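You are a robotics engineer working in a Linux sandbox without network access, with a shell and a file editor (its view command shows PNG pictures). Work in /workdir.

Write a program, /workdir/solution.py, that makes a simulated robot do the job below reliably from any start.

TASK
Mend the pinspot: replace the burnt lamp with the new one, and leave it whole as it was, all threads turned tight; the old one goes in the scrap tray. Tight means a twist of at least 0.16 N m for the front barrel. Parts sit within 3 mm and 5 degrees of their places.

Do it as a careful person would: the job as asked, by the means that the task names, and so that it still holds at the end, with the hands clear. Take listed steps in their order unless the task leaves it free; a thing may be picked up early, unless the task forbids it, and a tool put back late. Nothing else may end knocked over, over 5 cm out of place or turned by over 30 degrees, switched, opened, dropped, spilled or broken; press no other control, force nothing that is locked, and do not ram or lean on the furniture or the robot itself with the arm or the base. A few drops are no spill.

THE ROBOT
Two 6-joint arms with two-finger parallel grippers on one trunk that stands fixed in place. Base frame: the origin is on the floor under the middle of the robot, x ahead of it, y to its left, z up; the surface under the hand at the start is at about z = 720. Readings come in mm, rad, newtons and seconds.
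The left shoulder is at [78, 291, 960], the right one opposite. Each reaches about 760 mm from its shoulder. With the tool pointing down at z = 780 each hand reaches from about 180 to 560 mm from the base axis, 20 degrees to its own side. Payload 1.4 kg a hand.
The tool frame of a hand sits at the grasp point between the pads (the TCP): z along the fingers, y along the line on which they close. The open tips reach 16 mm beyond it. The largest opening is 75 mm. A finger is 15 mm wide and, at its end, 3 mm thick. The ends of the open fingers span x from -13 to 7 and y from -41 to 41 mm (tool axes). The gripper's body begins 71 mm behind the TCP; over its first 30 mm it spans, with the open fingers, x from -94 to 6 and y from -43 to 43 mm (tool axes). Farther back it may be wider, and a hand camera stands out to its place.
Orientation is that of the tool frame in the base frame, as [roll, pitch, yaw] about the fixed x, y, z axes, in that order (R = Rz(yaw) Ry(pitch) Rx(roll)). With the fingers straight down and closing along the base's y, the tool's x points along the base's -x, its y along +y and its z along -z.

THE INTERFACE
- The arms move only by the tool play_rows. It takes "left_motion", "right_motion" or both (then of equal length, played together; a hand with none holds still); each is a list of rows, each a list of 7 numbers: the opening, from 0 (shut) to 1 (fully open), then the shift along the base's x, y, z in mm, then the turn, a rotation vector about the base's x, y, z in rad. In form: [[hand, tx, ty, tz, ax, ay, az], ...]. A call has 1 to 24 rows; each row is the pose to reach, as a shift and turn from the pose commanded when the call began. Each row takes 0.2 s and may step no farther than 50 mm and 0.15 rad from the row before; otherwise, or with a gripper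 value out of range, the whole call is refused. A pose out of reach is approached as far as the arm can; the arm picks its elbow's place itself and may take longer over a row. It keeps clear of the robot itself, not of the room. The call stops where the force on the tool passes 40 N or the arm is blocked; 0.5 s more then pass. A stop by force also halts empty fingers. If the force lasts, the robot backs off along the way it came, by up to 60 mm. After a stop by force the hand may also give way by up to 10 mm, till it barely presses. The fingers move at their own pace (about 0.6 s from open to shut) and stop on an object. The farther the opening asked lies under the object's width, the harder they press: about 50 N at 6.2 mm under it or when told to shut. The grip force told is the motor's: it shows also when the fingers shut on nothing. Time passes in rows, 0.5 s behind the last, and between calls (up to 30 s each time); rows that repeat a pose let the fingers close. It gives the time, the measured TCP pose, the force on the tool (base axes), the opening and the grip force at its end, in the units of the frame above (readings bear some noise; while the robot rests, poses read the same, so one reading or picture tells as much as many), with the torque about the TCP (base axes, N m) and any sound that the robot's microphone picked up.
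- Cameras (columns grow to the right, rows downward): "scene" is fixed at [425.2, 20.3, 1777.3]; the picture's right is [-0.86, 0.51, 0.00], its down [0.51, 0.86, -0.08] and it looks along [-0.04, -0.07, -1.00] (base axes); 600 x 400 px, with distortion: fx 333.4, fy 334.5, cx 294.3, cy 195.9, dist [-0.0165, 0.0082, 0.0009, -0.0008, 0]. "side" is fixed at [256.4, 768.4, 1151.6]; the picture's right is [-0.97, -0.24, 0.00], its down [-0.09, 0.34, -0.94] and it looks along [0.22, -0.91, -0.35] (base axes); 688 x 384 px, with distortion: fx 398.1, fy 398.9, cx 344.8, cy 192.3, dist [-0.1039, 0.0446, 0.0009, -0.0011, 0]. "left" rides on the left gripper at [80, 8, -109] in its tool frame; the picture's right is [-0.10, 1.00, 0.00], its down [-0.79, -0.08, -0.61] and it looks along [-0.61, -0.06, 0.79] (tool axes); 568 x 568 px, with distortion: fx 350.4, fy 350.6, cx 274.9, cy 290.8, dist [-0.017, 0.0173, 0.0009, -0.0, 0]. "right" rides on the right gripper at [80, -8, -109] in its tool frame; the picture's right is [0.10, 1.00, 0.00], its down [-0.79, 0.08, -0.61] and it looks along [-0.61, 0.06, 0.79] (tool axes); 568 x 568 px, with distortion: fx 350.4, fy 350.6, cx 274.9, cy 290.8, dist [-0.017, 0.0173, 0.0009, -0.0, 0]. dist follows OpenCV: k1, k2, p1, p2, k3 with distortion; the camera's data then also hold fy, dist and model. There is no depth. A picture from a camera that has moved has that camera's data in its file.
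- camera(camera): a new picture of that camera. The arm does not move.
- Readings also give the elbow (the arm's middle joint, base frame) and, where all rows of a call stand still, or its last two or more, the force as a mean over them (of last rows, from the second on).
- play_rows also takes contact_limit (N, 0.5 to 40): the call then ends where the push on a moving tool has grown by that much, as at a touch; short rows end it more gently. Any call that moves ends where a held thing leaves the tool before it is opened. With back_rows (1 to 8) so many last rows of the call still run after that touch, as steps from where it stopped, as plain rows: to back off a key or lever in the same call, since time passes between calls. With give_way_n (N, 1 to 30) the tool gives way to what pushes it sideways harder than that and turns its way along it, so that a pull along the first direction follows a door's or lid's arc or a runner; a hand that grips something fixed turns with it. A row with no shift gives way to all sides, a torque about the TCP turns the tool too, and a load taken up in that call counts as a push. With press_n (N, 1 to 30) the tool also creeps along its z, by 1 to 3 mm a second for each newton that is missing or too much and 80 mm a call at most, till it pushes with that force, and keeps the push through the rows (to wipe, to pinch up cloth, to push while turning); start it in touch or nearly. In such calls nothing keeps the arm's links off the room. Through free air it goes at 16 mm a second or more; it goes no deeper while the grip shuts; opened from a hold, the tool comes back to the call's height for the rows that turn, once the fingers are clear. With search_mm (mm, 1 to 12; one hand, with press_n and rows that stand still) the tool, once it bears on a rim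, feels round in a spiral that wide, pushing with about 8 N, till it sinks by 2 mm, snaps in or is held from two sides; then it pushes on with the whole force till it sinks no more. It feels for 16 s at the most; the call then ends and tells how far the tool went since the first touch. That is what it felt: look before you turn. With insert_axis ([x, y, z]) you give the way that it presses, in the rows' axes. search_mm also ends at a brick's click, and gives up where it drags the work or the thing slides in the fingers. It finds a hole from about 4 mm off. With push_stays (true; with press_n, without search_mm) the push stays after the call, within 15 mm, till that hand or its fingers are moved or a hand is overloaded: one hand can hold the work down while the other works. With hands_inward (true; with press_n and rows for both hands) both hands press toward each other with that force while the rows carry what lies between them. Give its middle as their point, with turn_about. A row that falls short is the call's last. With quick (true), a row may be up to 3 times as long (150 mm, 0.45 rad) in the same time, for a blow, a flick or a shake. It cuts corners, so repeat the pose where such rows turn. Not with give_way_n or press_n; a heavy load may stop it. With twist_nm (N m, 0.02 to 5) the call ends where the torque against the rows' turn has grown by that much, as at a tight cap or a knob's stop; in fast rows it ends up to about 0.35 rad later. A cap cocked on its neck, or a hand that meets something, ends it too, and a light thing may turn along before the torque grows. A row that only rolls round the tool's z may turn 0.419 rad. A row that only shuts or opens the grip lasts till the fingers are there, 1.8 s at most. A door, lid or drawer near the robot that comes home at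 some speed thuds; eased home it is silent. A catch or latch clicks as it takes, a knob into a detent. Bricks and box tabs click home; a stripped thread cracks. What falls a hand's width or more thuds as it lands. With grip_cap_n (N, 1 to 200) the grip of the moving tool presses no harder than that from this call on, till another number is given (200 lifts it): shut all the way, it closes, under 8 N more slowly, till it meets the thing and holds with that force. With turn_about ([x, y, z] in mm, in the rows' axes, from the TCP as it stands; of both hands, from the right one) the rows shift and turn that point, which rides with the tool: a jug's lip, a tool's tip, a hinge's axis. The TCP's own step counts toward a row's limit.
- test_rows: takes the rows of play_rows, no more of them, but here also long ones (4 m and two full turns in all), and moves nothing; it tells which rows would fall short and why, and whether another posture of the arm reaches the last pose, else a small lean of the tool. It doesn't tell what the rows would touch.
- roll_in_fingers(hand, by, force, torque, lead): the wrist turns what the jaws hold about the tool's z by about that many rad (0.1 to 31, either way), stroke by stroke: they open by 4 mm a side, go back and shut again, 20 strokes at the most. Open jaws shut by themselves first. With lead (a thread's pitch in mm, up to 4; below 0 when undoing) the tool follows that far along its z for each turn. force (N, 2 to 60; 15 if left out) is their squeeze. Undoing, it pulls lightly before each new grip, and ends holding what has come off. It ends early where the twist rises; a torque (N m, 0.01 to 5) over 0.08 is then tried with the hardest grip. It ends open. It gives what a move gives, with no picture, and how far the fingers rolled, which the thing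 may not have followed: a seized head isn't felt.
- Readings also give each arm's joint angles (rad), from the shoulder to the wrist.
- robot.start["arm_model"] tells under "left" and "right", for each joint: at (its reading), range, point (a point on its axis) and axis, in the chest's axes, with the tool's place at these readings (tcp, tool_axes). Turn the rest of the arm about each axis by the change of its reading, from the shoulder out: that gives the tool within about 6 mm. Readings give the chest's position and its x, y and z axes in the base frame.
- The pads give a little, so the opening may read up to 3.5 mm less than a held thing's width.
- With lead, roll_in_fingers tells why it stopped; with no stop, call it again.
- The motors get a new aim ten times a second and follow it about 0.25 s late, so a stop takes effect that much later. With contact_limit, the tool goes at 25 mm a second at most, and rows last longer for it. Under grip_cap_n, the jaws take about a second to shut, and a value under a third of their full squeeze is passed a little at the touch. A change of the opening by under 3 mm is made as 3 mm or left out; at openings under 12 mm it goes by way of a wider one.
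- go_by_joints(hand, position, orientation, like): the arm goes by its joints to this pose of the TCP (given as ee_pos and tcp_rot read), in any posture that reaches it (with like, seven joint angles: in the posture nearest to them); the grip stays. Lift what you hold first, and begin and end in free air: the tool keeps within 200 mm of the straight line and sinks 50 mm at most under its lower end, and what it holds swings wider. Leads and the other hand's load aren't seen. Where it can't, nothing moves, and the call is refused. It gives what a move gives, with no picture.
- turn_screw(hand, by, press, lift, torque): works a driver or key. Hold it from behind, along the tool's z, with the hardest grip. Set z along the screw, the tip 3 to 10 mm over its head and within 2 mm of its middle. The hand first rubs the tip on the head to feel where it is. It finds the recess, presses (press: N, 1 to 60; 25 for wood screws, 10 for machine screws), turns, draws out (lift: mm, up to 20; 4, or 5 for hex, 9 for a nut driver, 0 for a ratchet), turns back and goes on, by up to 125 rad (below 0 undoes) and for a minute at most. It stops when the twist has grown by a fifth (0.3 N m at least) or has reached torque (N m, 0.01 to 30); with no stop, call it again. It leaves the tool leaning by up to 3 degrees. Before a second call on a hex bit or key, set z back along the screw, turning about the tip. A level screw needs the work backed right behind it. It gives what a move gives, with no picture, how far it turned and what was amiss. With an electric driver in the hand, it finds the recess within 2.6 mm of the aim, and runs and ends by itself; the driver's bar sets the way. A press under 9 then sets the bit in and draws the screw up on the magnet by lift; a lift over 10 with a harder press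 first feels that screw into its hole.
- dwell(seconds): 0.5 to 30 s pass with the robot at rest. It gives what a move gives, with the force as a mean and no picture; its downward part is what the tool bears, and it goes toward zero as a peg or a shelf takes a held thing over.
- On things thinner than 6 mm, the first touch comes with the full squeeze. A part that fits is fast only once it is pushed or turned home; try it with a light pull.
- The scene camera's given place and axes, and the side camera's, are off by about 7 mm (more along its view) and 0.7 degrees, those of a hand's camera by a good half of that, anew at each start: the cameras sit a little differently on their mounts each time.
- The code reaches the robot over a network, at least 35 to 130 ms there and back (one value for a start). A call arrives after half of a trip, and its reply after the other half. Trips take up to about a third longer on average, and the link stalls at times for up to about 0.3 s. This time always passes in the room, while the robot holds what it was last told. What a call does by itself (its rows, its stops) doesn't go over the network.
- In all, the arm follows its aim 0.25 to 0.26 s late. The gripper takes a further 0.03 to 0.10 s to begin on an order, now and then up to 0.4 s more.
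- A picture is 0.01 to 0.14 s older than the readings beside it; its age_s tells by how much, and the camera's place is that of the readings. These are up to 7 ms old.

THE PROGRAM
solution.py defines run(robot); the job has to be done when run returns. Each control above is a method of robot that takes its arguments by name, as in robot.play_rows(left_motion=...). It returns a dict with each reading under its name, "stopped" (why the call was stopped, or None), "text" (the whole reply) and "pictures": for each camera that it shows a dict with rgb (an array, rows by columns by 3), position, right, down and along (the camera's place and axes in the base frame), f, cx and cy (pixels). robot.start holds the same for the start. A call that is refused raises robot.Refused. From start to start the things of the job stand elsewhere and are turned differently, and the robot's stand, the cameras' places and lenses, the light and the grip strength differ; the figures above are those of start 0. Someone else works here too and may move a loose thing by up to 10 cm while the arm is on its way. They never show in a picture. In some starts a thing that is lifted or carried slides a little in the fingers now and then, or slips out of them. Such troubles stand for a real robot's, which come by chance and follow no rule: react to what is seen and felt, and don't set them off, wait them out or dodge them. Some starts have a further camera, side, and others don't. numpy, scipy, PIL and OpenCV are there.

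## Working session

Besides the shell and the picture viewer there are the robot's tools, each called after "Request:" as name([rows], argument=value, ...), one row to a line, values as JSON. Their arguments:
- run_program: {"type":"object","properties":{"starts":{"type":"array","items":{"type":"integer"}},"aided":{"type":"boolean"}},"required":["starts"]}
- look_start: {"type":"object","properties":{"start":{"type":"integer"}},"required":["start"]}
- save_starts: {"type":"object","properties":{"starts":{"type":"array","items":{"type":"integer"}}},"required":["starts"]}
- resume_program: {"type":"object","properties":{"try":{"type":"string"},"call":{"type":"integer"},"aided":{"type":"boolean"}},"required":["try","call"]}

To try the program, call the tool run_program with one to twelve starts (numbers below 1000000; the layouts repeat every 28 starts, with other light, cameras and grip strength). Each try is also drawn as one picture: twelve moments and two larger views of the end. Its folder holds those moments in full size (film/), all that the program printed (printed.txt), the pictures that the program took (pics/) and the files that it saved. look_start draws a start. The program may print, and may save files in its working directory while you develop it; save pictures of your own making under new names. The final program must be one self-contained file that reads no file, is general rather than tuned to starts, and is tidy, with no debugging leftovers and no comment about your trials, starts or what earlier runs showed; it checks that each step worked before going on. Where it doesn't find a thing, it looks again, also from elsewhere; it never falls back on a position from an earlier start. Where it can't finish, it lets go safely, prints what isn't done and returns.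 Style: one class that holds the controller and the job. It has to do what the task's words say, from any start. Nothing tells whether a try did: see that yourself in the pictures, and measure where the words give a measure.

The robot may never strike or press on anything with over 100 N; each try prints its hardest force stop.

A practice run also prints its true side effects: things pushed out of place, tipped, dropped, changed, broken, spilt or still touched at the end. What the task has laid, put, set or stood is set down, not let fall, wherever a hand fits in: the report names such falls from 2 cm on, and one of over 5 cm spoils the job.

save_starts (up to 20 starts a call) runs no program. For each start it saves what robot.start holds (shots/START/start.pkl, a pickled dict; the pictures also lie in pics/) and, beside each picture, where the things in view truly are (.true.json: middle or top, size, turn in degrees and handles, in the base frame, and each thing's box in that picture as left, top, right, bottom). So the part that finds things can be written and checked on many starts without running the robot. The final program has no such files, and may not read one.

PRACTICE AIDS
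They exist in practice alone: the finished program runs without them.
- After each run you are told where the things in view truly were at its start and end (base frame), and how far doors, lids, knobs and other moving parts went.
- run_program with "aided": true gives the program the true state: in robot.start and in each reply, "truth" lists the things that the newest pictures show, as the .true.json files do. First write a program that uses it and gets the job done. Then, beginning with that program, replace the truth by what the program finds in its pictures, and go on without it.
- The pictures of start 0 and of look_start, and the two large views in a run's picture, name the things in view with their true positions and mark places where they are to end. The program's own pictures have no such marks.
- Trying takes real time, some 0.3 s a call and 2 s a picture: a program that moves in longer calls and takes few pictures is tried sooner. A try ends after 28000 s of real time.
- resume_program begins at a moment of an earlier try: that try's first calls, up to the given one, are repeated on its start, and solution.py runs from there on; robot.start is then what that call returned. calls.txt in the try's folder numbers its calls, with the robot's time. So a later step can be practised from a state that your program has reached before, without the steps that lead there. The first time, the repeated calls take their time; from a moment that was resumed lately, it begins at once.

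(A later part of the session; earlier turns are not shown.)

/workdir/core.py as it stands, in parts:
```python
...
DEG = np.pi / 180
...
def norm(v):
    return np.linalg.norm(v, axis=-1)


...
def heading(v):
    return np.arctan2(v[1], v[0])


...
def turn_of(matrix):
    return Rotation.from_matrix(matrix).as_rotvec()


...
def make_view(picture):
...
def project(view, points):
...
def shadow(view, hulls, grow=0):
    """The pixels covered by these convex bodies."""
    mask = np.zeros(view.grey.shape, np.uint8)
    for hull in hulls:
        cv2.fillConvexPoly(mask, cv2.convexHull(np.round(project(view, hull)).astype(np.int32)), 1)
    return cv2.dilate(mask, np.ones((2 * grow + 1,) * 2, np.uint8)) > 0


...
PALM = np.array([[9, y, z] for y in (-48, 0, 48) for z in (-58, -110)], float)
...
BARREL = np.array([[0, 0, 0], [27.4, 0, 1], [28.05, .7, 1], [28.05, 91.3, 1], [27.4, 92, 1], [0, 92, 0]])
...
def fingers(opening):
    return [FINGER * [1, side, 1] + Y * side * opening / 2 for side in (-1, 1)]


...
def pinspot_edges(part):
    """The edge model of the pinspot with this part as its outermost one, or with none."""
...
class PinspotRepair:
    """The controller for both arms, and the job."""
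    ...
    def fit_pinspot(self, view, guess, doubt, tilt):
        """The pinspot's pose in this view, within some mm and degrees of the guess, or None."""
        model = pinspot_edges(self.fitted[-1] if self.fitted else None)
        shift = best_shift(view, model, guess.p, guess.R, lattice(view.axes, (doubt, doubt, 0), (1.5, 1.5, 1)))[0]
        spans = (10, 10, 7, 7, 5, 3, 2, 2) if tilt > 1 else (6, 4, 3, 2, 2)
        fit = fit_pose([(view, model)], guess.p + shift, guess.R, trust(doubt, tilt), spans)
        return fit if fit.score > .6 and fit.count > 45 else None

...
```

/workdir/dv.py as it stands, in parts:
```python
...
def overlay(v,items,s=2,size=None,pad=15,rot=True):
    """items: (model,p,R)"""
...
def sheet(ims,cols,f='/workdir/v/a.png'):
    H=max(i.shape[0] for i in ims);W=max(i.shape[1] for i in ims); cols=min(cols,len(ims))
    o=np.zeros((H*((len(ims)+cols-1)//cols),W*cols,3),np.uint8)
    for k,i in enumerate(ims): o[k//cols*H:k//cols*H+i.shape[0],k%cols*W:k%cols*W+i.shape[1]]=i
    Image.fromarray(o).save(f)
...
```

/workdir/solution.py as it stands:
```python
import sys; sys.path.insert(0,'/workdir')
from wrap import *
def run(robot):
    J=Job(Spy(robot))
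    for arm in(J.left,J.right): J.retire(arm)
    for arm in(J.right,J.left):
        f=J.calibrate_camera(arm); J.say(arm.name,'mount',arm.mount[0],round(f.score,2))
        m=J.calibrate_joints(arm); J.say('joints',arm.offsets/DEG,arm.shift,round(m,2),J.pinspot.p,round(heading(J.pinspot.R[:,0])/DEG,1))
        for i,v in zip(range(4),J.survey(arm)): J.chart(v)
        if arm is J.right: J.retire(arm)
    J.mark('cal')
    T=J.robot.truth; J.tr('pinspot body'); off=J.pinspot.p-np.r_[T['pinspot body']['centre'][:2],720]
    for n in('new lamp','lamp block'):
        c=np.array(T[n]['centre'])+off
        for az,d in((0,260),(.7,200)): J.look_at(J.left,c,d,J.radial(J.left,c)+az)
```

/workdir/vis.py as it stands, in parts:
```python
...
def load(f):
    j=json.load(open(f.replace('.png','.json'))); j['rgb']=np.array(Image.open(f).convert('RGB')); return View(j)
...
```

```bash
cd /workdir; cat src/5_robot.py
```

```text
class PinspotRepair:
    """The controller for both arms, and the job."""

    def __init__(self, robot):
        self.robot = robot
        self.left, self.right = (self.make_arm(name, side) for name, side in (("left", 1), ("right", -1)))
        self.barrel = Record(name="front barrel", profile=BARREL, seat=60.0, colours=(DARK,), squeeze=30)
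        self.stack = Record(name="lens tube", profile=STACK, seat=69.4, colours=(PALE, AMBER), squeeze=25)
        self.burnt = Record(name="burnt lamp", profile=LAMP, seat=60.4, colours=(DARK,), squeeze=35)
        self.lamp = Record(name="new lamp", profile=LAMP, seat=60.4, colours=(PALE, DARK), squeeze=35)
        self.parts = [self.burnt, self.lamp, self.stack, self.barrel]
        for part in self.parts:
            part.pose = None  # where it was last seen on the table
        self.fitted = [self.burnt, self.stack, self.barrel]
        self.pinspot = self.tray = self.block = None
        self.bare = np.zeros(CELLS.shape[:2], bool)  # where the table's top has been seen
        self.views = []
        self.read(robot.start)
        for arm in (self.left, self.right):
            arm.goal = arm.q

    def make_arm(self, name, side):
        start = self.robot.start
        model, chest = start["arm_model"][name], np.array(start["chest position"])
        points = np.array(model["point"])[JOINTS] + chest
        camera, p = make_view(start["pictures"][name]), np.array(start[name + "_ee_pos"])
        R = Rotation.from_euler("xyz", start[name + "_tcp_rot"]).as_matrix()
        mount = (camera.place - p) @ R, R.T @ camera.axes
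        return Record(name=name, side=side, base=points[0], points=points, axes=unit(np.array(model["axis"])[JOINTS]),
                      rest=np.array(model["at"])[JOINTS], limits=np.array(model["range"])[JOINTS],
                      tcp=np.array(model["tcp"]) + chest, frame=Rotation.from_matrix(np.array(model["tool_axes"]).T).as_matrix(),
                      offsets=np.zeros(6), shift=np.zeros(3), drawn=mount, mount=mount,
                      jaws=1.0, held=None, grasp=None)

    # ------------------------------------------------------------ moving
    # arm.goal is the posture in which the arm would rest, in free air, under its present command.

    def read(self, reply):
        self.reply = reply
        for arm in (self.left, self.right):
            R = Rotation.from_euler("xyz", reply[arm.name + "_tcp_rot"]).as_matrix()
            rough = np.array(reply[arm.name + "_joint angles"])[JOINTS]
            fine = inverse(arm, np.array(reply[arm.name + "_ee_pos"]), R, rough)
            arm.q = rough if fine is None else fine
            arm.p, arm.R = true_pose(arm, arm.q)
            arm.opening, arm.force = reply[arm.name + "_opening"], np.array(reply[arm.name + "_force"])

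    def play(self, arm, postures, hold=2, **options):
        p0, R0, _ = forward(arm, arm.goal)
        poses = [forward(arm, q) for q in postures]
        rows = [[arm.jaws, *(p - p0), *turn_of(R @ R0.T)] for p, R, _ in poses + poses[-1:] * hold]
        self.read(self.robot.play_rows(**{arm.name + "_motion": np.array(rows).tolist()}, **options))
        arm.goal = postures[-1]
        if self.reply["stopped"]:
            arm.goal = arm.q
            raise RuntimeError(f"the {arm.name} arm was stopped: {self.reply['stopped']}")

    def line(self, arm, p, R, q):
        """Postures along the straight way from posture q to this pose, or None."""
        p0, R0 = true_pose(arm, q)
        turn, way = turn_of(R @ R0.T), [q]
        for share in np.linspace(0, 1, 2 + int(max(norm(p - p0) / 15, norm(turn) / .08)))[1:]:
            way.append(posture(arm, p0 + share * (p - p0), rotation(share * turn) @ R0, way[-1], -.01))
            if way[-1] is None or abs(way[-1] - way[-2]).max() > .5:
                return None
        return way

    def follow(self, arm, way, pace=30, hold=2):
        """Go along these postures at up to so many mm a row, gently at both ends of each call."""
        way, poses = np.array(way), [forward(arm, q) for q in way]
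        rows = [max(norm(b[0] - a[0]) / pace, norm(turn_of(b[1] @ a[1].T)) / min(.13, pace / 100), abs(dq).max() / .14)
                for a, b, dq in zip(poses, poses[1:], np.diff(way, axis=0))]
        marks = np.r_[0, np.cumsum(rows)] + 1e-9 * np.arange(len(way))
        calls = int(marks[-1] / 17) + 1
        share = marks[-1] / calls
        for call in range(calls):
            at = (call + eased(int(np.ceil(share + min(4, 1.5 * share))))) * share
            self.play(arm, list(np.array([np.interp(at, marks, angles) for angles in way.T]).T), hold * (call == calls - 1))

    def move(self, arm, p, R=None, pace=30, hold=2):
        way = self.line(arm, p, true_pose(arm, arm.goal)[1] if R is None else R, arm.goal)
        if way is None:
            raise RuntimeError(f"the {arm.name} arm does not reach {np.round(p)}")
        self.follow(arm, way, pace, hold)

    def settle(self, arm, p, R, within=.7, tries=5):
        """In free air, take out what friction and sag leave of a move."""
        for _ in range(tries):
            miss, tilt = p - arm.p, norm(turn_of(R @ arm.R.T))
            if norm(miss[:2]) < within and abs(miss[2]) < 1 + 1.5 * within and tilt < (.4 + within) * DEG:
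                break
            arm.goal = arm.q
            self.move(arm, p, R, 8)

    def push(self, arm, force, hold=3):
        """Lead the command by what the soft joints need to push this much harder."""
        J = forward(arm, arm.q)[2]
        lead = J[:3].T @ force / 1000 / np.array([80, 80, 80, 10, 10, 10])
        self.follow(arm, [arm.goal, arm.goal + lead], 8, hold)

    def set_jaws(self, arm, opening, squeeze=200):
        arm.jaws = opening / 75
        self.play(arm, [arm.goal], 0, grip_cap_n=squeeze)

    def heights(self, but=None):
        """How high the things on each cell of the table reach, with a little room round them."""
        unknown = ~self.bare & (CELLS[..., 0] > (self.pinspot.p[0] + 40 if self.pinspot else 700))
        high = np.clip(cv2.distanceTransform(unknown.astype(np.uint8), cv2.DIST_L2, 3) * CELL * 2 - 30, 0, 280)
        hulls = [round_hull(part.profile, part.pose.p, part.pose.R) for part in self.parts if part.pose and part is not but]
        for thing, size in ((self.pinspot, (60, 75, 13)), (self.tray, (75, 55, 32)), (self.block, (30, 30, 18))):
            if thing and thing is not but:
                hulls.append(thing.p + lattice(thing.R, size, size))
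        if self.pinspot:
            hulls.append(self.pinspot.p + KNOBS @ self.pinspot.R.T)
            hulls += [round_hull(profile, self.pinspot.p, self.pinspot.R) for profile in (HOUSING, SOCKET)]
            hulls += [round_hull(part.profile, *self.seat_of(part)) for part in self.fitted if part is not but]
        for hull in sorted(hulls, key=lambda hull: hull[:, 2].max()):
            corners = cv2.convexHull(np.round(cell_of(hull)).astype(np.int32))
            cv2.fillConvexPoly(high, corners, hull[:, 2].max() - TABLE)
        return high

    def room(self, arm, poses, high, opening=None, margin=15):
        """The least height of the hand, and of what it holds, over whatever lies within the margin."""
        points = hand_points(arm.opening if opening is None else opening)
        if arm.held:
            points = np.vstack([points, round_hull(arm.held.profile, arm.grasp.p, arm.grasp.R)])
        size = 2 * int(margin / CELL) + 1
        high = cv2.dilate(high, cv2.getStructuringElement(cv2.MORPH_ELLIPSE, (size, size)))
        points = np.vstack([p + points @ R.T for p, R in poses])
        return (points[:, 2] - TABLE - pick(high, cell_of(points))).min()

    def route(self, arm, p, R, high):
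        """A clear way to the pose: straight, or else up, across and down."""
        here, turned = true_pose(arm, arm.goal)
        end = posture(arm, p, R)
        if end is None:
            return None
        for height in (0, 830, 880, 930, 960, 1000):
            if 0 < height < min(here[2], p[2]):
                continue
            over = [np.r_[place[:2], max(place[2], height)] for place in (here, p)]
            up, down = self.line(arm, over[0], turned, arm.goal), self.line(arm, over[1], R, end)
            if up is None or down is None:
                continue
            for across in (self.line(arm, over[1], R, up[-1]), list(np.linspace(up[-1], down[-1], 30))):
                if across and abs(across[-1] - down[-1]).max() < .05:
                    poses = [true_pose(arm, q) for q in across]
                    ends = [true_pose(arm, q) for q in up[1:] + down[1:]]
                    if self.room(arm, poses, high) > 15 and self.room(arm, ends, high, margin=3) > 0:
                        return up + across + down[::-1]
        return None

    def travel(self, arm, p, R, hold=3):
        arm.goal = arm.q
        way = self.route(arm, p, R, self.heights())
        if way is None:
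            raise RuntimeError(f"the {arm.name} arm has no clear way to {np.round(p)}")
        self.follow(arm, way, 24 if arm.held else 34, hold)

    def retire(self, arm):
        self.travel(arm, np.array([235, 400 * arm.side, 950]), leaning(.4 * arm.side, 10 * DEG), 0)

    def radial(self, arm, place):
        return heading(place - arm.base)

    def seat_of(self, part):
        return self.pinspot.p + self.pinspot.R[:, 2] * part.seat, self.pinspot.R

    # ------------------------------------------------------------ looking

    def aim_view(self, arm, view):
        """Give the view the camera's true place, as far as it is known, and mask the hand in it."""
        p, R = true_pose(arm, view.q)
        view.place, view.axes = p + R @ arm.mount[0], R @ arm.mount[1]
        view.blind = shadow(view, [p + hull @ R.T for hull in fingers(view.opening) + [PALM]], 4)
        return view

    def look(self, arm):
        view = make_view(self.robot.camera(camera=arm.name)["pictures"][arm.name])
        R = view.axes @ arm.drawn[1].T
        q = inverse(arm, view.place - R @ arm.drawn[0], R, arm.q)
        view.q, view.opening = arm.q if q is None else q, arm.opening
        return self.aim_view(arm, view)

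    def look_at(self, arm, place, distance, azimuth, slopes=(20, 35, 5, 50)):
        """Look at a place from about this far, with the first lean of the tool that can get there."""
        high = self.heights()
        arm.goal = arm.q
        for slope in slopes:
            for turn in (0, .4, -.4):
                R = leaning(azimuth + turn, slope * DEG)
                p = place - R @ (arm.mount[0] + unit(np.array([-.42, 0, .91])) * distance)
                if self.route(arm, p, R, high):
                    self.travel(arm, p, R)
                    return self.look(arm)
        return None

    def survey(self, arm):
        """Views of the arm's half of the table, one after the other."""
        for x, y in ((430, 130), (380, 330), (560, 300), (580, 80), (420, -60), (400, 500), (260, 200)):
            place = np.array([x, y * arm.side, TABLE])
            view = self.look_at(arm, place, 390, self.radial(arm, place) / 2, (10, 25, 40))
            if view:
                yield view

    def chart(self, view):
        self.bare |= from_above(view) == WOOD

    # ------------------------------------------------------------ calibrating

    def calibrate_camera(self, arm):
        """Find where the camera truly sits, from the fingers' edges at three openings."""
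        place, axes = arm.drawn
        sightings = []
        for opening, turn in ((75, 0), (0, .2), (38, -.2), (75, .4)):
            arm.jaws = opening / 75
            self.travel(arm, np.array([300, 300 * arm.side, 930]), leaning(turn, 5 * DEG))
            view = self.look(arm)
            view.place, view.axes, view.blind = place, axes, np.zeros_like(view.blind)
            sightings.append((view, finger_edges(arm.opening, place)))
        starts = [best_shift(view, model, place, np.eye(3), lattice(axes, (9, 9, 9), (1.5, 1.5, 3)))[0] for view, model in sightings]
        fit = max((fit_pose(sightings, place + shift, np.eye(3), trust(3, .25), (6, 4, 3, 2, 2), (place, np.eye(3)))
                   for shift in starts), key=lambda fit: fit.score)
        if fit.score < .5:
            raise RuntimeError(f"the {arm.name} camera does not show its fingers")
        arm.mount = (place + (place - fit.p) @ fit.R, fit.R.T @ axes)
        return fit

    def fit_pinspot(self, view, guess, doubt, tilt):
        """The pinspot's pose in this view, within some mm and degrees of the guess, or None."""
        model = pinspot_edges(self.fitted[-1] if self.fitted else None)
        shift = best_shift(view, model, guess.p, guess.R, lattice(view.axes, (doubt, doubt, 0), (1.5, 1.5, 1)))[0]
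        spans = (10, 10, 7, 7, 5, 3, 2, 2) if tilt > 1 else (6, 4, 3, 2, 2)
        fit = fit_pose([(view, model)], guess.p + shift, guess.R, trust(doubt, tilt), spans)
        return fit if fit.score > .6 and fit.count > 45 else None

    def search_pinspot(self, arm, views):
        for view in views:
            for guess in find_rectangles(from_above(view, TABLE + 12), DARK, (60, 75), 2):
                fits = [self.fit_pinspot(view, Record(p=guess.p, R=guess.R @ rotation(UP * turn)), 12, 5)
                        for turn in (0, np.pi) if guess.score > .3]
                if any(fits):
                    return view, max((fit for fit in fits if fit), key=lambda fit: fit.count)
        raise RuntimeError("the pinspot is nowhere in sight")

    def solve_joints(self, arm, sightings, anchor=None):
        """The joints' offsets and the base's shift that make all the sightings of the pinspot agree."""
        spread = np.r_[np.array([2, .5, .5, 2.5, 2.5, 3]) * DEG, 40, 40, 15]
        start = anchor or sightings[-1][1]

        def misfit(x):
            arm.offsets, arm.shift = np.split(x[:9] * spread, [6])
            self.pinspot = Record(p=np.r_[start.p[:2] + x[9:11], TABLE], R=rotation(UP * (heading(start.R[:, 0]) + x[11] * DEG)))
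            gaps = [x[:9], x[9:] * (10 if anchor else 0.003)]
            for view, fit in sightings:
                p, R = true_pose(arm, view.q)
                turn = R @ arm.mount[1] @ view.axes.T
                seen = p + R @ arm.mount[0] + turn @ (fit.p - view.place)
                gaps.append(fit.weights @ np.r_[seen - self.pinspot.p, turn_of(turn @ fit.R @ self.pinspot.R.T)])
            return np.concatenate(gaps)

        for view, fit in sightings:
            lever = np.block([[np.eye(3), cross(np.eye(3), fit.p - view.place).T], [np.zeros((3, 3)), np.eye(3)]])
            noise = np.linalg.inv(fit.information + trust(50, 20)) + lever @ np.linalg.inv(trust(.5, .12)) @ lever.T
            fit.weights = np.linalg.cholesky(np.linalg.inv(noise)).T
        best = least_squares(misfit, np.r_[np.r_[arm.offsets, arm.shift] / spread, 0, 0, 0], loss="soft_l1", max_nfev=15)
        gaps = misfit(best.x)[12:]
        self.read(self.reply)
        return np.sqrt(np.mean(gaps ** 2))

    def calibrate_joints(self, arm):
        """Look at the pinspot from all round, and fit the arm's errors to what is seen."""
        anchor = self.pinspot
        sightings = [self.search_pinspot(arm, self.survey(arm))]
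        misfit = self.solve_joints(arm, sightings)
        for turn, lean, back, height in ((0, 20, 110, 190), (45, 12, 100, 180), (50, 32, 85, 135), (0, 48, 90, 125),
                                         (-50, 32, 85, 135), (-45, 12, 100, 180), (0, 28, 15, 200)):
            azimuth = self.radial(arm, self.pinspot.p) + turn * DEG
            p, R = self.pinspot.p - level(azimuth) * back + UP * height, leaning(azimuth, lean * DEG)
            if self.route(arm, p, R, self.heights()):
                self.travel(arm, p, R)
                view = self.look(arm)
                fit = self.fit_pinspot(view, self.pinspot, 18, 3)
                if fit:
                    sightings.append((view, fit))
                    misfit = self.solve_joints(arm, sightings)
        if len(sightings) < 5 or misfit > 2.5:
            raise RuntimeError(f"the {arm.name} arm's sightings of the pinspot do not agree")
        if anchor and norm(anchor.p - self.pinspot.p) < 50:
            self.solve_joints(arm, sightings, anchor)
        for view, _ in sightings:
            self.chart(self.aim_view(arm, view))
        return misfit
```

View /workdir/start0/pics/000_side.png

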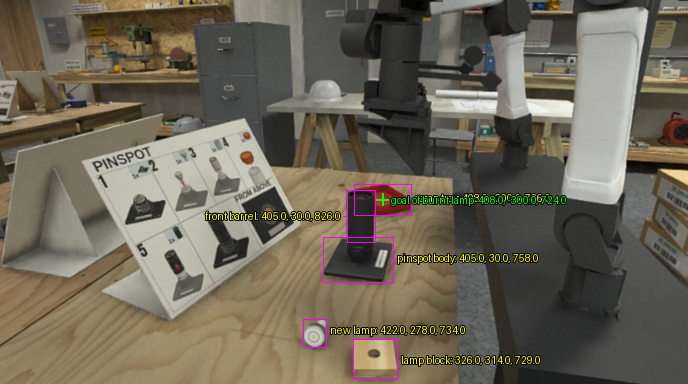

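```bash
cd /workdir; ls runs | tail -20; ls runs/020_start8 runs/020_start8/views runs/020_start11/views; cat runs/020_start8/printed.txt runs/020_start11/printed.txt | cut -c1-250; ls shots
```

```text
012_start0
013_start0
014_start0
015_start0
016_start0
017_start0
018_start0
018_start1
018_start27
018_start8
019_start1
019_start27
020_start0
020_start11
020_start12
020_start19
020_start24
020_start4
020_start6
020_start8
runs/020_start11/views:
004.pkl
006.pkl
008.pkl
010.pkl
012.pkl
014.pkl
016.pkl
018.pkl
020.pkl
022.pkl
024.pkl
026.pkl
028.pkl
030.pkl
032.pkl
034.pkl
037.pkl
039.pkl
041.pkl
043.pkl
045.pkl
047.pkl
049.pkl
051.pkl
053.pkl
055.pkl
057.pkl

runs/020_start8:
calls.txt
film
film.png
pics
printed.txt
solution.py
views

runs/020_start8/views:
004.pkl
006.pkl
008.pkl
010.pkl
012.pkl
014.pkl
016.pkl
018.pkl
020.pkl
022.pkl
024.pkl
026.pkl
028.pkl
030.pkl
032.pkl
034.pkl
037.pkl
039.pkl
041.pkl
043.pkl
045.pkl
047.pkl
049.pkl
051.pkl
053.pkl
055.pkl
057.pkl
059.pkl
061.pkl
063.pkl
[10 t18 c2] right mount [  80.3   -8.2 -108.7] 0.71
[26 t47 c5] joints [ 0.2  0.2 -0.  -0.5 -1.8 -0.2] [ 0.  -0.   1.4] 1.34 [454.4  39.3 720. ] 1.0
[43 t77 c6] left mount [  79.3    5.8 -105.2] 0.77
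Traceback (most recent call last):
  File "solution.py", line 8, in run
    m=J.calibrate_joints(arm); J.say('joints',arm.offsets/DEG,arm.shift,round(m,2),J.pinspot.p,round(heading(J.pinspot.R[:,0])/DEG,1))
  File "/workdir/core.py", line 714, in calibrate_joints
    raise RuntimeError(f"the {arm.name} arm's sightings of the pinspot do not agree")
RuntimeError: the left arm's sightings of the pinspot do not agree
[10 t18 c2] right mount [  78.1   -9.8 -111.5] 0.65
[26 t46 c5] joints [ 0.4  0.3 -0.  -0.3 -2.2  0.2] [-0.   0.   2.4] 1.36 [504.1 -58.7 720. ] 0.7
[43 t76 c6] left mount [  76.     6.8 -104.9] 0.74
Traceback (most recent call last):
  File "solution.py", line 8, in run
    m=J.calibrate_joints(arm); J.say('joints',arm.offsets/DEG,arm.shift,round(m,2),J.pinspot.p,round(heading(J.pinspot.R[:,0])/DEG,1))
  File "/workdir/core.py", line 714, in calibrate_joints
    raise RuntimeError(f"the {arm.name} arm's sightings of the pinspot do not agree")
RuntimeError: the left arm's sightings of the pinspot do not agree
0
1
10
11
12
13
14
15
16
17
18
19
2
20
21
22
23
24
25
26
27
3
4
5
6
7
8
9
```

```bash
cd /workdir; cat >> dv.py <<'E'

def loadview(f):
    d=pickle.load(open(f,'rb')); v=make_view(d['pic']); v.rgb=d['pic']['rgb']; v.place,v.axes,v.q,v.opening=d['place'],d['axes'],d['q'],d['opening']
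    p,R=d['tool']; v.blind=shadow(v,[p+h@R.T for h in fingers(v.opening)+[PALM]],4); v.d=d; v.tool=(p,R); v.name=f.split('/')[-1][:3]
    return v
def views(run): return [loadview(f) for f in sorted(glob.glob(f'/workdir/runs/{run}/views/*.pkl'))]
def label(im,t):
    im=np.ascontiguousarray(im); cv2.putText(im,str(t),(4,16),0,.5,(255,255,0),1,cv2.LINE_AA); return im
E
cat > t17.py <<'E'
from dv import *
import sys
J=PinspotRepair.__new__(PinspotRepair); J.fitted=[Record(profile=BARREL,seat=60.)]
ims=[]
for run in sys.argv[1:]:
  for v in views(run):
    if v.d['arm']!='left' or int(v.name)<44: continue
    g=v.d['pinspot']; f=J.fit_pinspot(v,g,18,3)
    print(run,v.name,g.p,heading(g.R[:,0])/DEG,f and (f.p-g.p,turn_of(f.R@g.R.T)/DEG,round(f.score,2),f.count))
    m=pinspot_edges(J.fitted[0]); f=f or g
    ims.append(label(overlay(v,[(m,f.p,f.R)],size=300,pad=40),v.name))
sheet(ims,5)
E
python t17.py 020_start8 020_start11
```

```text
020_start8 045 [454.41  39.26 720.  ] 0.95817205279074 (array([ 13.97, -25.89,  14.  ]), array([-1.96, -2.75,  0.25]), 0.89, 139)
020_start8 047 [454.41  39.26 720.  ] 0.95817205279074 (array([23.03, -4.12, 14.67]), array([ 0.07, -3.58,  0.2 ]), 0.88, 105)
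020_start8 049 [454.41  39.26 720.  ] 0.95817205279074 (array([ 20.13, -10.73,   9.34]), array([-1.79, -1.85, -1.07]), 0.85, 46)
020_start8 051 [444.06  54.93 720.  ] 89.92286836498657 None
020_start8 053 [444.06  54.93 720.  ] 89.92286836498657 None
020_start8 055 [444.06  54.93 720.  ] 89.92286836498657 None
020_start8 057 [444.06  54.93 720.  ] 89.92286836498657 None
020_start8 059 [444.06  54.93 720.  ] 89.92286836498657 None
020_start8 061 [444.06  54.93 720.  ] 89.92286836498657 None
020_start8 063 [444.06  54.93 720.  ] 89.92286836498657 None
020_start11 045 [504.05 -58.73 720.  ] 0.6514960284361372 None
020_start11 047 [478.77 -83.82 720.  ] -4.815780207073693 (array([19.51,  8.62,  8.19]), array([ 0.92, -1.17,  0.85]), 0.76, 147)
020_start11 049 [498.25 -75.24 720.  ] 0.09541033963771142 (array([-2.82,  0.79, -0.14]), array([-0.42,  0.07,  0.1 ]), 0.84, 162)
020_start11 051 [496.09 -73.87 720.  ] -0.1635338028663326 (array([2.85, 3.04, 2.47]), array([ 0.27, -0.27,  0.64]), 0.7, 124)
020_start11 053 [495.87 -72.3  720.  ] 0.25944249427452437 (array([ 2.48,  0.58, -2.27]), array([-0.  , -0.48,  0.1 ]), 0.83, 166)
020_start11 055 [495.28 -71.52 720.  ] 0.39168834902061334 (array([ 19.41, -13.29,  18.97]), array([-1.06, -2.17, -0.26]), 0.83, 165)
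020_start11 057 [503.33 -67.39 720.  ] 1.2488656195916943 (array([-10.78,   6.57, -11.19]), array([1.19, 1.57, 0.14]), 0.71, 89)
```

View /workdir/v/a.png

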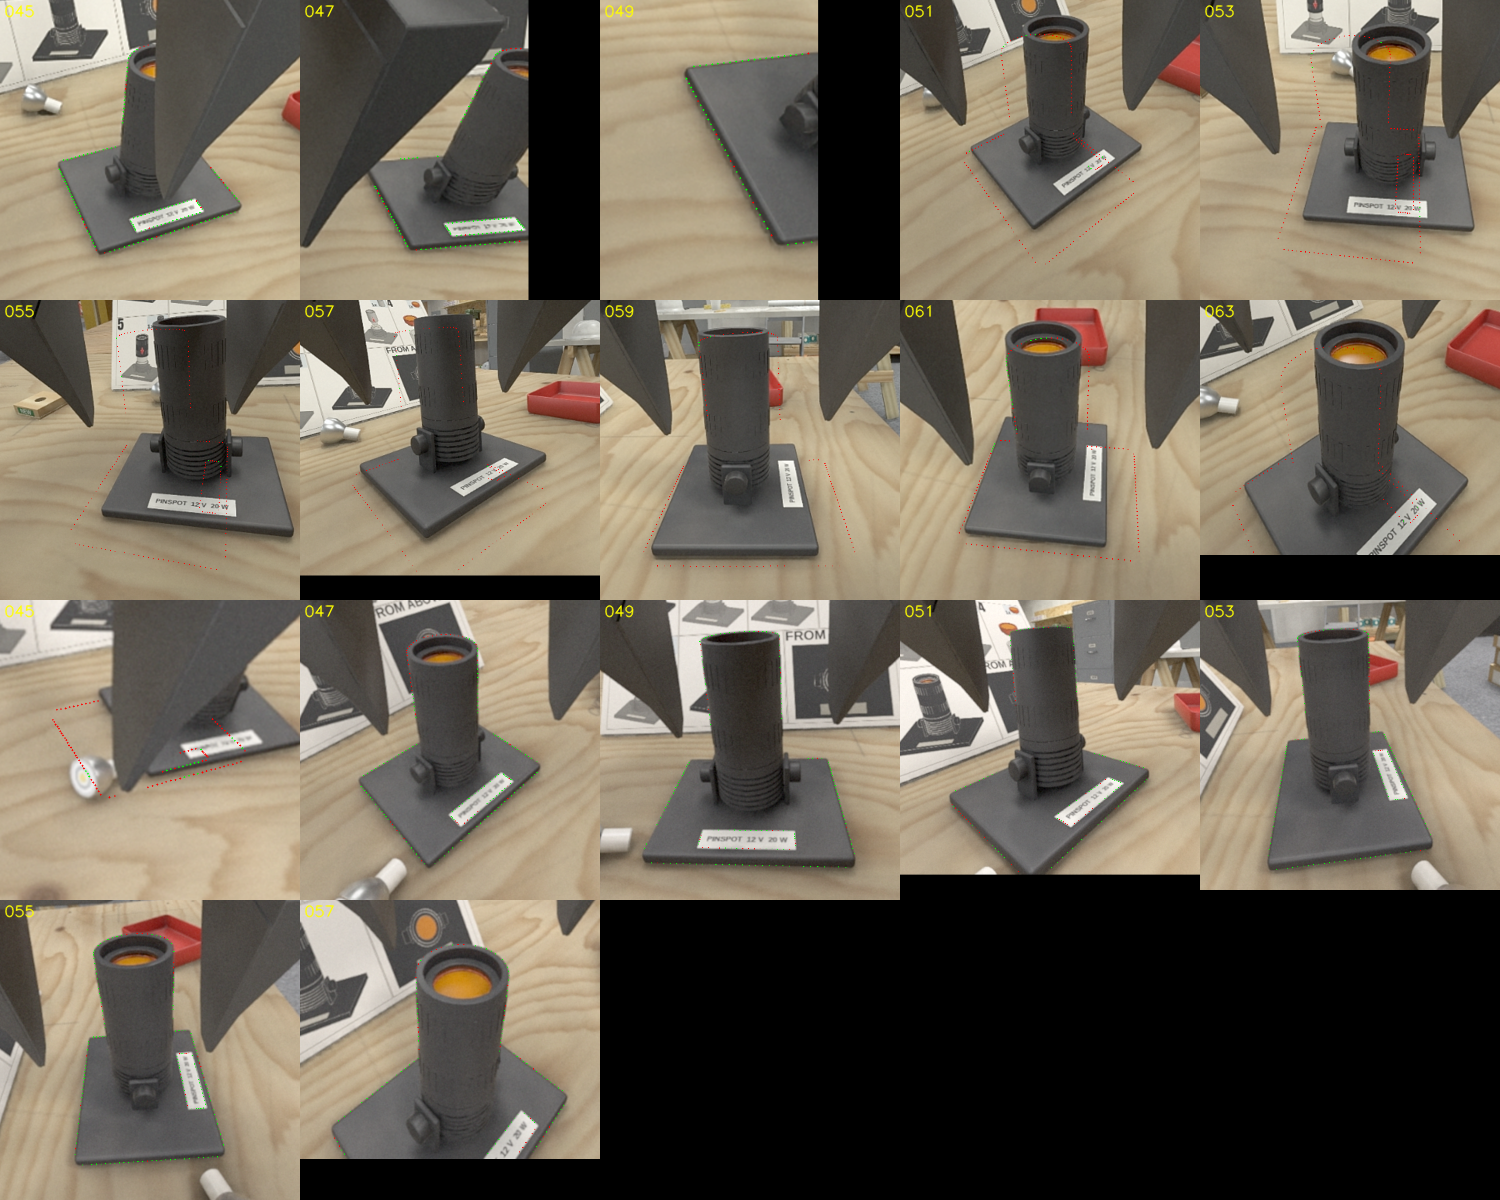

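```bash
cd /workdir; for r in 008 010 012; do echo "=== $r"; ls -d runs/${r}_*; cat runs/${r}_start0/solution.py | cut -c1-220 | head -50; cat runs/${r}_start0/printed.txt | cut -c1-200 | head -30; done
```

```text
=== 008
runs/008_start0
import sys,time; sys.path.insert(0,'/workdir')
from dev import *
r=np.radians
def run(robot):
    D=Dev(robot); D.setcal(0); h='left'
    c=np.array(D.truth['front barrel']['centre'])
    D.goc('right',[250,-330,950],grip_R(0,0))
    a0,a1=-100,25; T=25
    R=grip_R(r(a0),r(T)); p=np.array([c[0],c[1],845.])
    D.to(h,p-60*R[:,2],R); D.to(h,p,R,fix=2); D.st(h,'at')
    for k in range(12):
        D.grip(h,0,grip_cap_n=25); D.st(h,'grip')
        D.path(h,[(p+[0,0,3*t],grip_R(r(a0+(a1-a0)*t),r(T))) for t in np.arange(1,21)/20]); D.st(h,'turn')
        z=D.true(h)[0][2]
        D.rel(h,[0,0,7]); D.st(h,'pull'); dz=D.true(h)[0][2]-z
        D.cam(h); D.tr('front barrel')
        if dz>3.5: break
        D.rel(h,[0,0,-7])
        D.grip(h,1); p[2]+=.65
        D.path(h,[(p,grip_R(r(a1+(a0-a1)*t),r(T))) for t in np.arange(1,21)/20])
    D.to(h,p+[0,0,100],step=8); D.st(h,'lifted'); D.cam(h); D.cam('side')
    D.tr(*D.truth); D.save()
at       t9 p[405.02  30.52 843.99] F[-0.4  2.  -0.5] T[-0.02 -0.02 -0.02] o75.0 g0.0  
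grip     t10 p[404.32  30.81 843.75] F[-2.2  1.3  0.5] T[-0.02 -0.2  -0.02] o54.8 g23.8  
turn     t15 p[402.95  29.24 845.46] F[-2.7  2.9 -1.9] T[-0.04 -0.05 -0.04] o54.8 g22.9  
pull     t16 p[403.07  29.35 846.16] F[-0.6  1.4 -5.1] T[ 0.06 -0.06 -0.06] o54.8 g22.9  
     truth front barrel [405.0, 30.0, 827.0] [56.0, 56.0, 92.0] yaw 34.0 tilt 0
grip     t24 p[405.04  29.42 847.15] F[-3.6  1.7 -0.3] T[ 0.03 -0.05  0.02] o54.0 g24.9  
turn     t28 p[405.16  30.07 848.67] F[-6.2  6.9 -0.2] T[-0.43 -0.32 -0.08] o54.0 g25.2  
pull     t29 p[406.11  30.5  849.79] F[ 3.8 -3.1  0.5] T[ 0.09 -0.18 -0.09] o54.0 g24.9  
     truth front barrel [405.0, 30.0, 827.0] [56.0, 56.0, 92.0] yaw 160.0 tilt 0
grip     t37 p[404.81  28.97 847.99] F[ 2.6 -1.7  0.8] T[ 0.13  0.29 -0.03] o54.6 g21.3  
turn     t42 p[405.69  30.29 849.63] F[-3.3  2.8 -0.7] T[ 0.21  0.   -0.07] o54.0 g23.3  
pull     t42 p[405.9   30.7  850.14] F[-3.1  2.2 -4.4] T[ 0.21 -0.07 -0.09] o54.0 g22.9  
     truth front barrel [405.0, 30.0, 828.0] [56.0, 56.0, 92.0] yaw -78.0 tilt 0
grip     t50 p[404.63  29.99 847.14] F[ 0.  -0.2  0.9] T[ 0.05 -0.01  0.  ] o55.0 g24.7  
turn     t55 p[403.65  28.72 848.81] F[-5.9  6.6  0.3] T[-0.01 -0.09 -0.1 ] o54.8 g24.0  
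pull     t56 p[403.14  28.91 849.48] F[-1.   3.  -5.8] T[ 0.16  0.15 -0.05] o54.8 g24.1  
     truth front barrel [405.0, 30.0, 829.0] [56.0, 56.0, 92.0] yaw 46.0 tilt 0
grip     t64 p[404.92  28.66 847.43] F[-3.   0.7  0.8] T[-0.1 -0.3  0. ] o55.4 g24.6  
turn     t68 p[405.56  29.98 849.34] F[-1.9  2.2 -0.1] T[ 0.35  0.09 -0.06] o55.4 g25.2  
pull     t69 p[405.25  29.97 849.73] F[-1.2  3.  -5.3] T[ 0.39  0.13 -0.07] o55.4 g25.2  
     truth front barrel [405.0, 30.0, 830.0] [56.0, 56.0, 92.0] yaw 170.0 tilt 0
grip     t77 p[404.94  28.96 849.4 ] F[ 0.3 -0.6  0. ] T[0.02 0.04 0.01] o55.6 g24.2  
turn     t82 p[404.76  29.24 851.27] F[ 3.9 -2.9  0.8] T[-0.04  0.19 -0.09] o55.6 g24.0  
pull     t83 p[404.56  29.43 851.29] F[-0.9  2.3 -3.8] T[-0.12 -0.06 -0.07] o55.6 g24.1  
     truth front barrel [405.0, 30.0, 830.0] [56.0, 56.0, 92.0] yaw -65.0 tilt 0
grip     t90 p[405.04  29.16 850.87] F[-1.6  2.   0.3] T[-0.19 -0.31  0.02] o55.4 g24.3  
turn     t95 p[406.32  30.9  852.21] F[-5.7  5.2  0.6] T[ 0.33  0.1  -0.09] o55.4 g24.4  
pull     t96 p[405.07  29.85 852.69] F[-3.3  4.  -5. ] T[ 0.32  0.2  -0.1 ] o55.4 g23.9  
     truth front barrel [405.0, 30.0, 831.0] [56.0, 56.0, 92.0] yaw 60.0 tilt 0
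grip     t104 p[405.17  30.   850.18] F[ 1.1 -0.7  0.4] T[ 0.08  0.13 -0.03] o54.8 g21.2  
=== 010
runs/010_start0
import sys,time; sys.path.insert(0,'/workdir')
from dev import *
r=np.radians
def run(robot):
    D=Dev(robot); D.setcal(0); h='left'
    R=grip_R(r(-70),r(25)); p=np.array([405,30,821.])
    D.to(h,p+[0,0,50],R); D.to(h,p,fix=2); D.cam(h)
    D.grip(h,0,grip_cap_n=20); D.st(h,'lamp'); D.cam(h); D.tr('burnt lamp')
    for i in range(3):
        D.rel(h,[0,0,3],hold=3); D.st(h,'up')
    D.cam(h); D.tr('burnt lamp','pinspot body')
    if D.true(h)[0][2]<825:
        D.rel(h,[0,0,-7])
        for i in range(4):
            D.rel(h,[0,0,0],[0,0,r(25)],hold=3); D.st(h,'turn'); D.cam(h); D.tr('burnt lamp','pinspot body')
        for i in range(7):
            D.rel(h,[0,0,3],hold=3); D.st(h,'up')
    D.cam(h); D.tr('burnt lamp','pinspot body')
    D.save()
lamp     t172 p[404.55  30.18 817.62] F[ 0.6 -1.3  0.5] T[0.04 0.02 0.04] o33.2 g18.9  
     truth burnt lamp [405.0, 30.0, 804.0] [34.0, 34.0, 47.0] yaw -90.0 tilt 0
up       t173 p[404.25  29.97 817.62] F[ 0.5 -0.5 -1.6] T[0.02 0.   0.07] o33.2 g19.0  
up       t175 p[404.56  30.18 817.72] F[-0.4 -0.6 -1.7] T[0.01 0.01 0.01] o33.2 g19.4  
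up       t176 p[404.66  30.39 817.72] F[ 0.3 -0.9 -2.1] T[0.05 0.   0.06] o33.2 g19.1  
     truth burnt lamp [405.0, 30.0, 804.0] [34.0, 34.0, 47.0] yaw -90.0 tilt 0
     truth pinspot body [405.0, 30.0, 758.0] [150.0, 120.0, 76.0] yaw -90.0 tilt 0
turn     t179 p[403.8   30.13 817.43] F[ 0.7 -1.7  0.1] T[ 0.21 -0.1  -0.14] o33.2 g18.5  
     truth burnt lamp [405.0, 30.0, 804.0] [34.0, 34.0, 47.0] yaw -79.0 tilt 0
     truth pinspot body [405.0, 30.0, 758.0] [150.0, 120.0, 76.0] yaw -90.0 tilt 0
turn     t181 p[406.61  29.41 817.74] F[-0.3 -0.2  0.2] T[ 0.1  -0.21 -0.13] o32.8 g17.7  
     truth burnt lamp [405.0, 30.0, 804.0] [34.0, 34.0, 47.0] yaw -67.0 tilt 0
     truth pinspot body [405.0, 30.0, 758.0] [150.0, 120.0, 76.0] yaw -90.0 tilt 0
turn     t183 p[407.93  29.22 817.93] F[0.2 0.1 0.4] T[ 0.22 -0.1  -0.14] o33.0 g17.5  
     truth burnt lamp [405.0, 30.0, 804.0] [34.0, 34.0, 47.0] yaw -56.0 tilt 0
     truth pinspot body [405.0, 30.0, 758.0] [150.0, 120.0, 76.0] yaw -90.0 tilt 0
turn     t185 p[405.55  30.21 817.8 ] F[-0.6  0.5  0.9] T[ 0.35  0.12 -0.14] o33.4 g19.8  
     truth burnt lamp [405.0, 30.0, 804.0] [34.0, 34.0, 47.0] yaw -45.0 tilt 0
     truth pinspot body [405.0, 30.0, 758.0] [150.0, 120.0, 76.0] yaw -90.0 tilt 0
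up       t187 p[405.33  30.   817.91] F[ 0.4  0.5 -1.9] T[ 0.28  0.14 -0.14] o33.4 g19.6  
up       t188 p[405.12  29.79 818.01] F[ 0.7 -0.5 -2.6] T[ 0.25  0.11 -0.12] o33.4 g19.2  
up       t190 p[405.01  29.88 818.09] F[ 0.9 -0.3 -4.7] T[ 0.31  0.15 -0.1 ] o33.4 g19.4  
up       t191 p[405.33  30.08 818.02] F[ 0.8  0.2 -5.5] T[-0.02 -0.1  -0.1 ] o33.4 g19.1  
up       t192 p[405.02  30.17 818.11] F[-0.1  1.1 -5.4] T[ 0.02 -0.11 -0.13] o33.4 g19.6  
up       t194 p[404.49  30.21 830.78] F[ 0.1  1.2 -1.4] T[-0.02 -0.11 -0.02] o33.4 g19.2  heard: pop
up       t195 p[404.4   29.98 832.9 ] F[ 0.3 -0.6 -0.9] T[-0.05 -0.1   0.01] o33.4 g19.2  
     truth burnt lamp [404.0, 30.0, 818.0] [34.0, 34.0, 47.0] yaw -43.0 tilt 0
     truth pinspot body [405.0, 30.0, 758.0] [150.0, 120.0, 76.0] yaw -90.0 tilt 0
=== 012
runs/012_start0
import sys,time; sys.path.insert(0,'/workdir')
from dev import *
r=np.radians
def run(robot):
    D=Dev(robot); D.setcal(0); h='left'; D.g[h]=0
    print(robot.start['text'])
    a0,a1=-100,25; T=25
    D.to(h,[405,30,940],fix=2); D.st(h,'above'); D.cam(h); D.tr('front barrel')
    for z in(925,900,875,862):
        D.to(h,[405,30,z],step=5,fix=1); D.st(h,'down')
    D.cam(h); D.tr('front barrel','lens tube','amber filter lens')
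    for i in range(5):
        D.rel(h,[0,0,-4],hold=3); D.st(h,'down')
    D.cam(h); D.tr('front barrel','lens tube','amber filter lens')
    p=np.array([405,30,D.true(h)[0][2]-2])
    for k in range(12):
        D.grip(h,0,grip_cap_n=12); D.st(h,'grip')
        for j in range(4):
            D.path(h,[(p-[0,0,2*t],grip_R(r(a1+(a0-a1)*t),r(T))) for t in (np.arange(1,6)+5*j)/20]); D.st(h,'  turn')
        D.cam(h); D.tr('front barrel','pinspot body')
        D.grip(h,1); p[2]-=.6
        D.path(h,[(p,grip_R(r(a0+(a1-a0)*t),r(T))) for t in np.arange(1,21)/20])
    D.tr(*D.truth); D.save()
taken
above    t129 p[404.32  29.74 940.22] F[-1.8  0.4 -1.3] T[ 0.04  0.02 -0.01] o54.0 g21.2  
     truth front barrel [403.0, 29.0, 919.0] [56.0, 56.0, 92.0] yaw -50.0 tilt 1
down     t131 p[404.4   28.7  927.03] F[ 1.9 -1.4 -0.2] T[0.05 0.03 0.01] o54.0 g21.9  
down     t134 p[405.82  30.61 923.96] F[-1.4 -1.7 15.6] T[0.2  0.19 0.15] o54.0 g21.8  
down     t137 p[411.49  30.39 899.57] F[-3.5  0.8 19.5] T[0.28 0.08 0.1 ] o54.6 g24.8  
Traceback (most recent call last):
  File "solution.py", line 10, in run
    D.to(h,[405,30,z],step=5,fix=1); D.st(h,'down')
    ~~~~^^^^^^^^^^^^^^^^^^^^^^^^^^^
  File "/workdir/dev.py", line 78, in to
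    o=s.path(h,[(p0+(p-p0)*t,rotv(dr*t)@R0) for t in np.arange(1,n+1)/n],g,**kw)
  File "/workdir/dev.py", line 72, in path
    o=s.rows(h,[[s.g[h],*(p-p0),*logr(R@R0.T)] for p,R in R_[i:i+24]],**kw)
  File "/workdir/dev.py", line 30, in rows
    return s.note(s.r.play_rows(**{h+'_motion':[[float(x) for x in r] for r in rows]},**kw),'move')
                  ~~~~~~~~~~~~~^^^^^^^^^^^^^^^^^^^^^^^^^^^^^^^^^^^^^^^^^^^^^^^^^^^^^^^^^^^^
Refused: row 1 steps farther than a row can; nothing moved
```

```bash
cd /workdir; cat >> dv.py <<'E'
PAL=np.array([[0,0,0],[170,130,70],[50,50,90],[255,255,255],[255,200,0],[255,0,0]],np.uint8)
def crop(im,u,w,size,s=1):
    M=np.array([[size/(2*w*s),0,size/2-u[0]*size/(2*w)],[0,size/(2*w*s),size/2-u[1]*size/(2*w)]])
    return cv2.warpAffine(im,M,(size,size),flags=cv2.INTER_LINEAR)[::-1,::-1]
def where(v,name):
    T=v.d['truth']; c=np.array(T[name]['centre'],float)
    if v.d['pinspot'] and 'pinspot body' in T: c[:2]+=v.d['pinspot'].p[:2]-np.array(T['pinspot body']['centre'][:2])
    return c
E
cat > t18.py <<'E'
from dv import *
ims=[]
for run in ['019_start1','019_start27','020_start0','020_start4','020_start6','020_start12','020_start19','020_start24']:
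  V=views(run)
  for v in V[-4:-2]:
    c=where(v,'new lamp'); u=project(v,c); w=60*350/norm(c-v.place)
    ims+=[label(crop(v.rgb,u,w,230),run+' '+v.name),crop(PAL[v.colours],u,w,230)]
sheet(ims,8)
E
python t18.py
```

```text
(no output)
```

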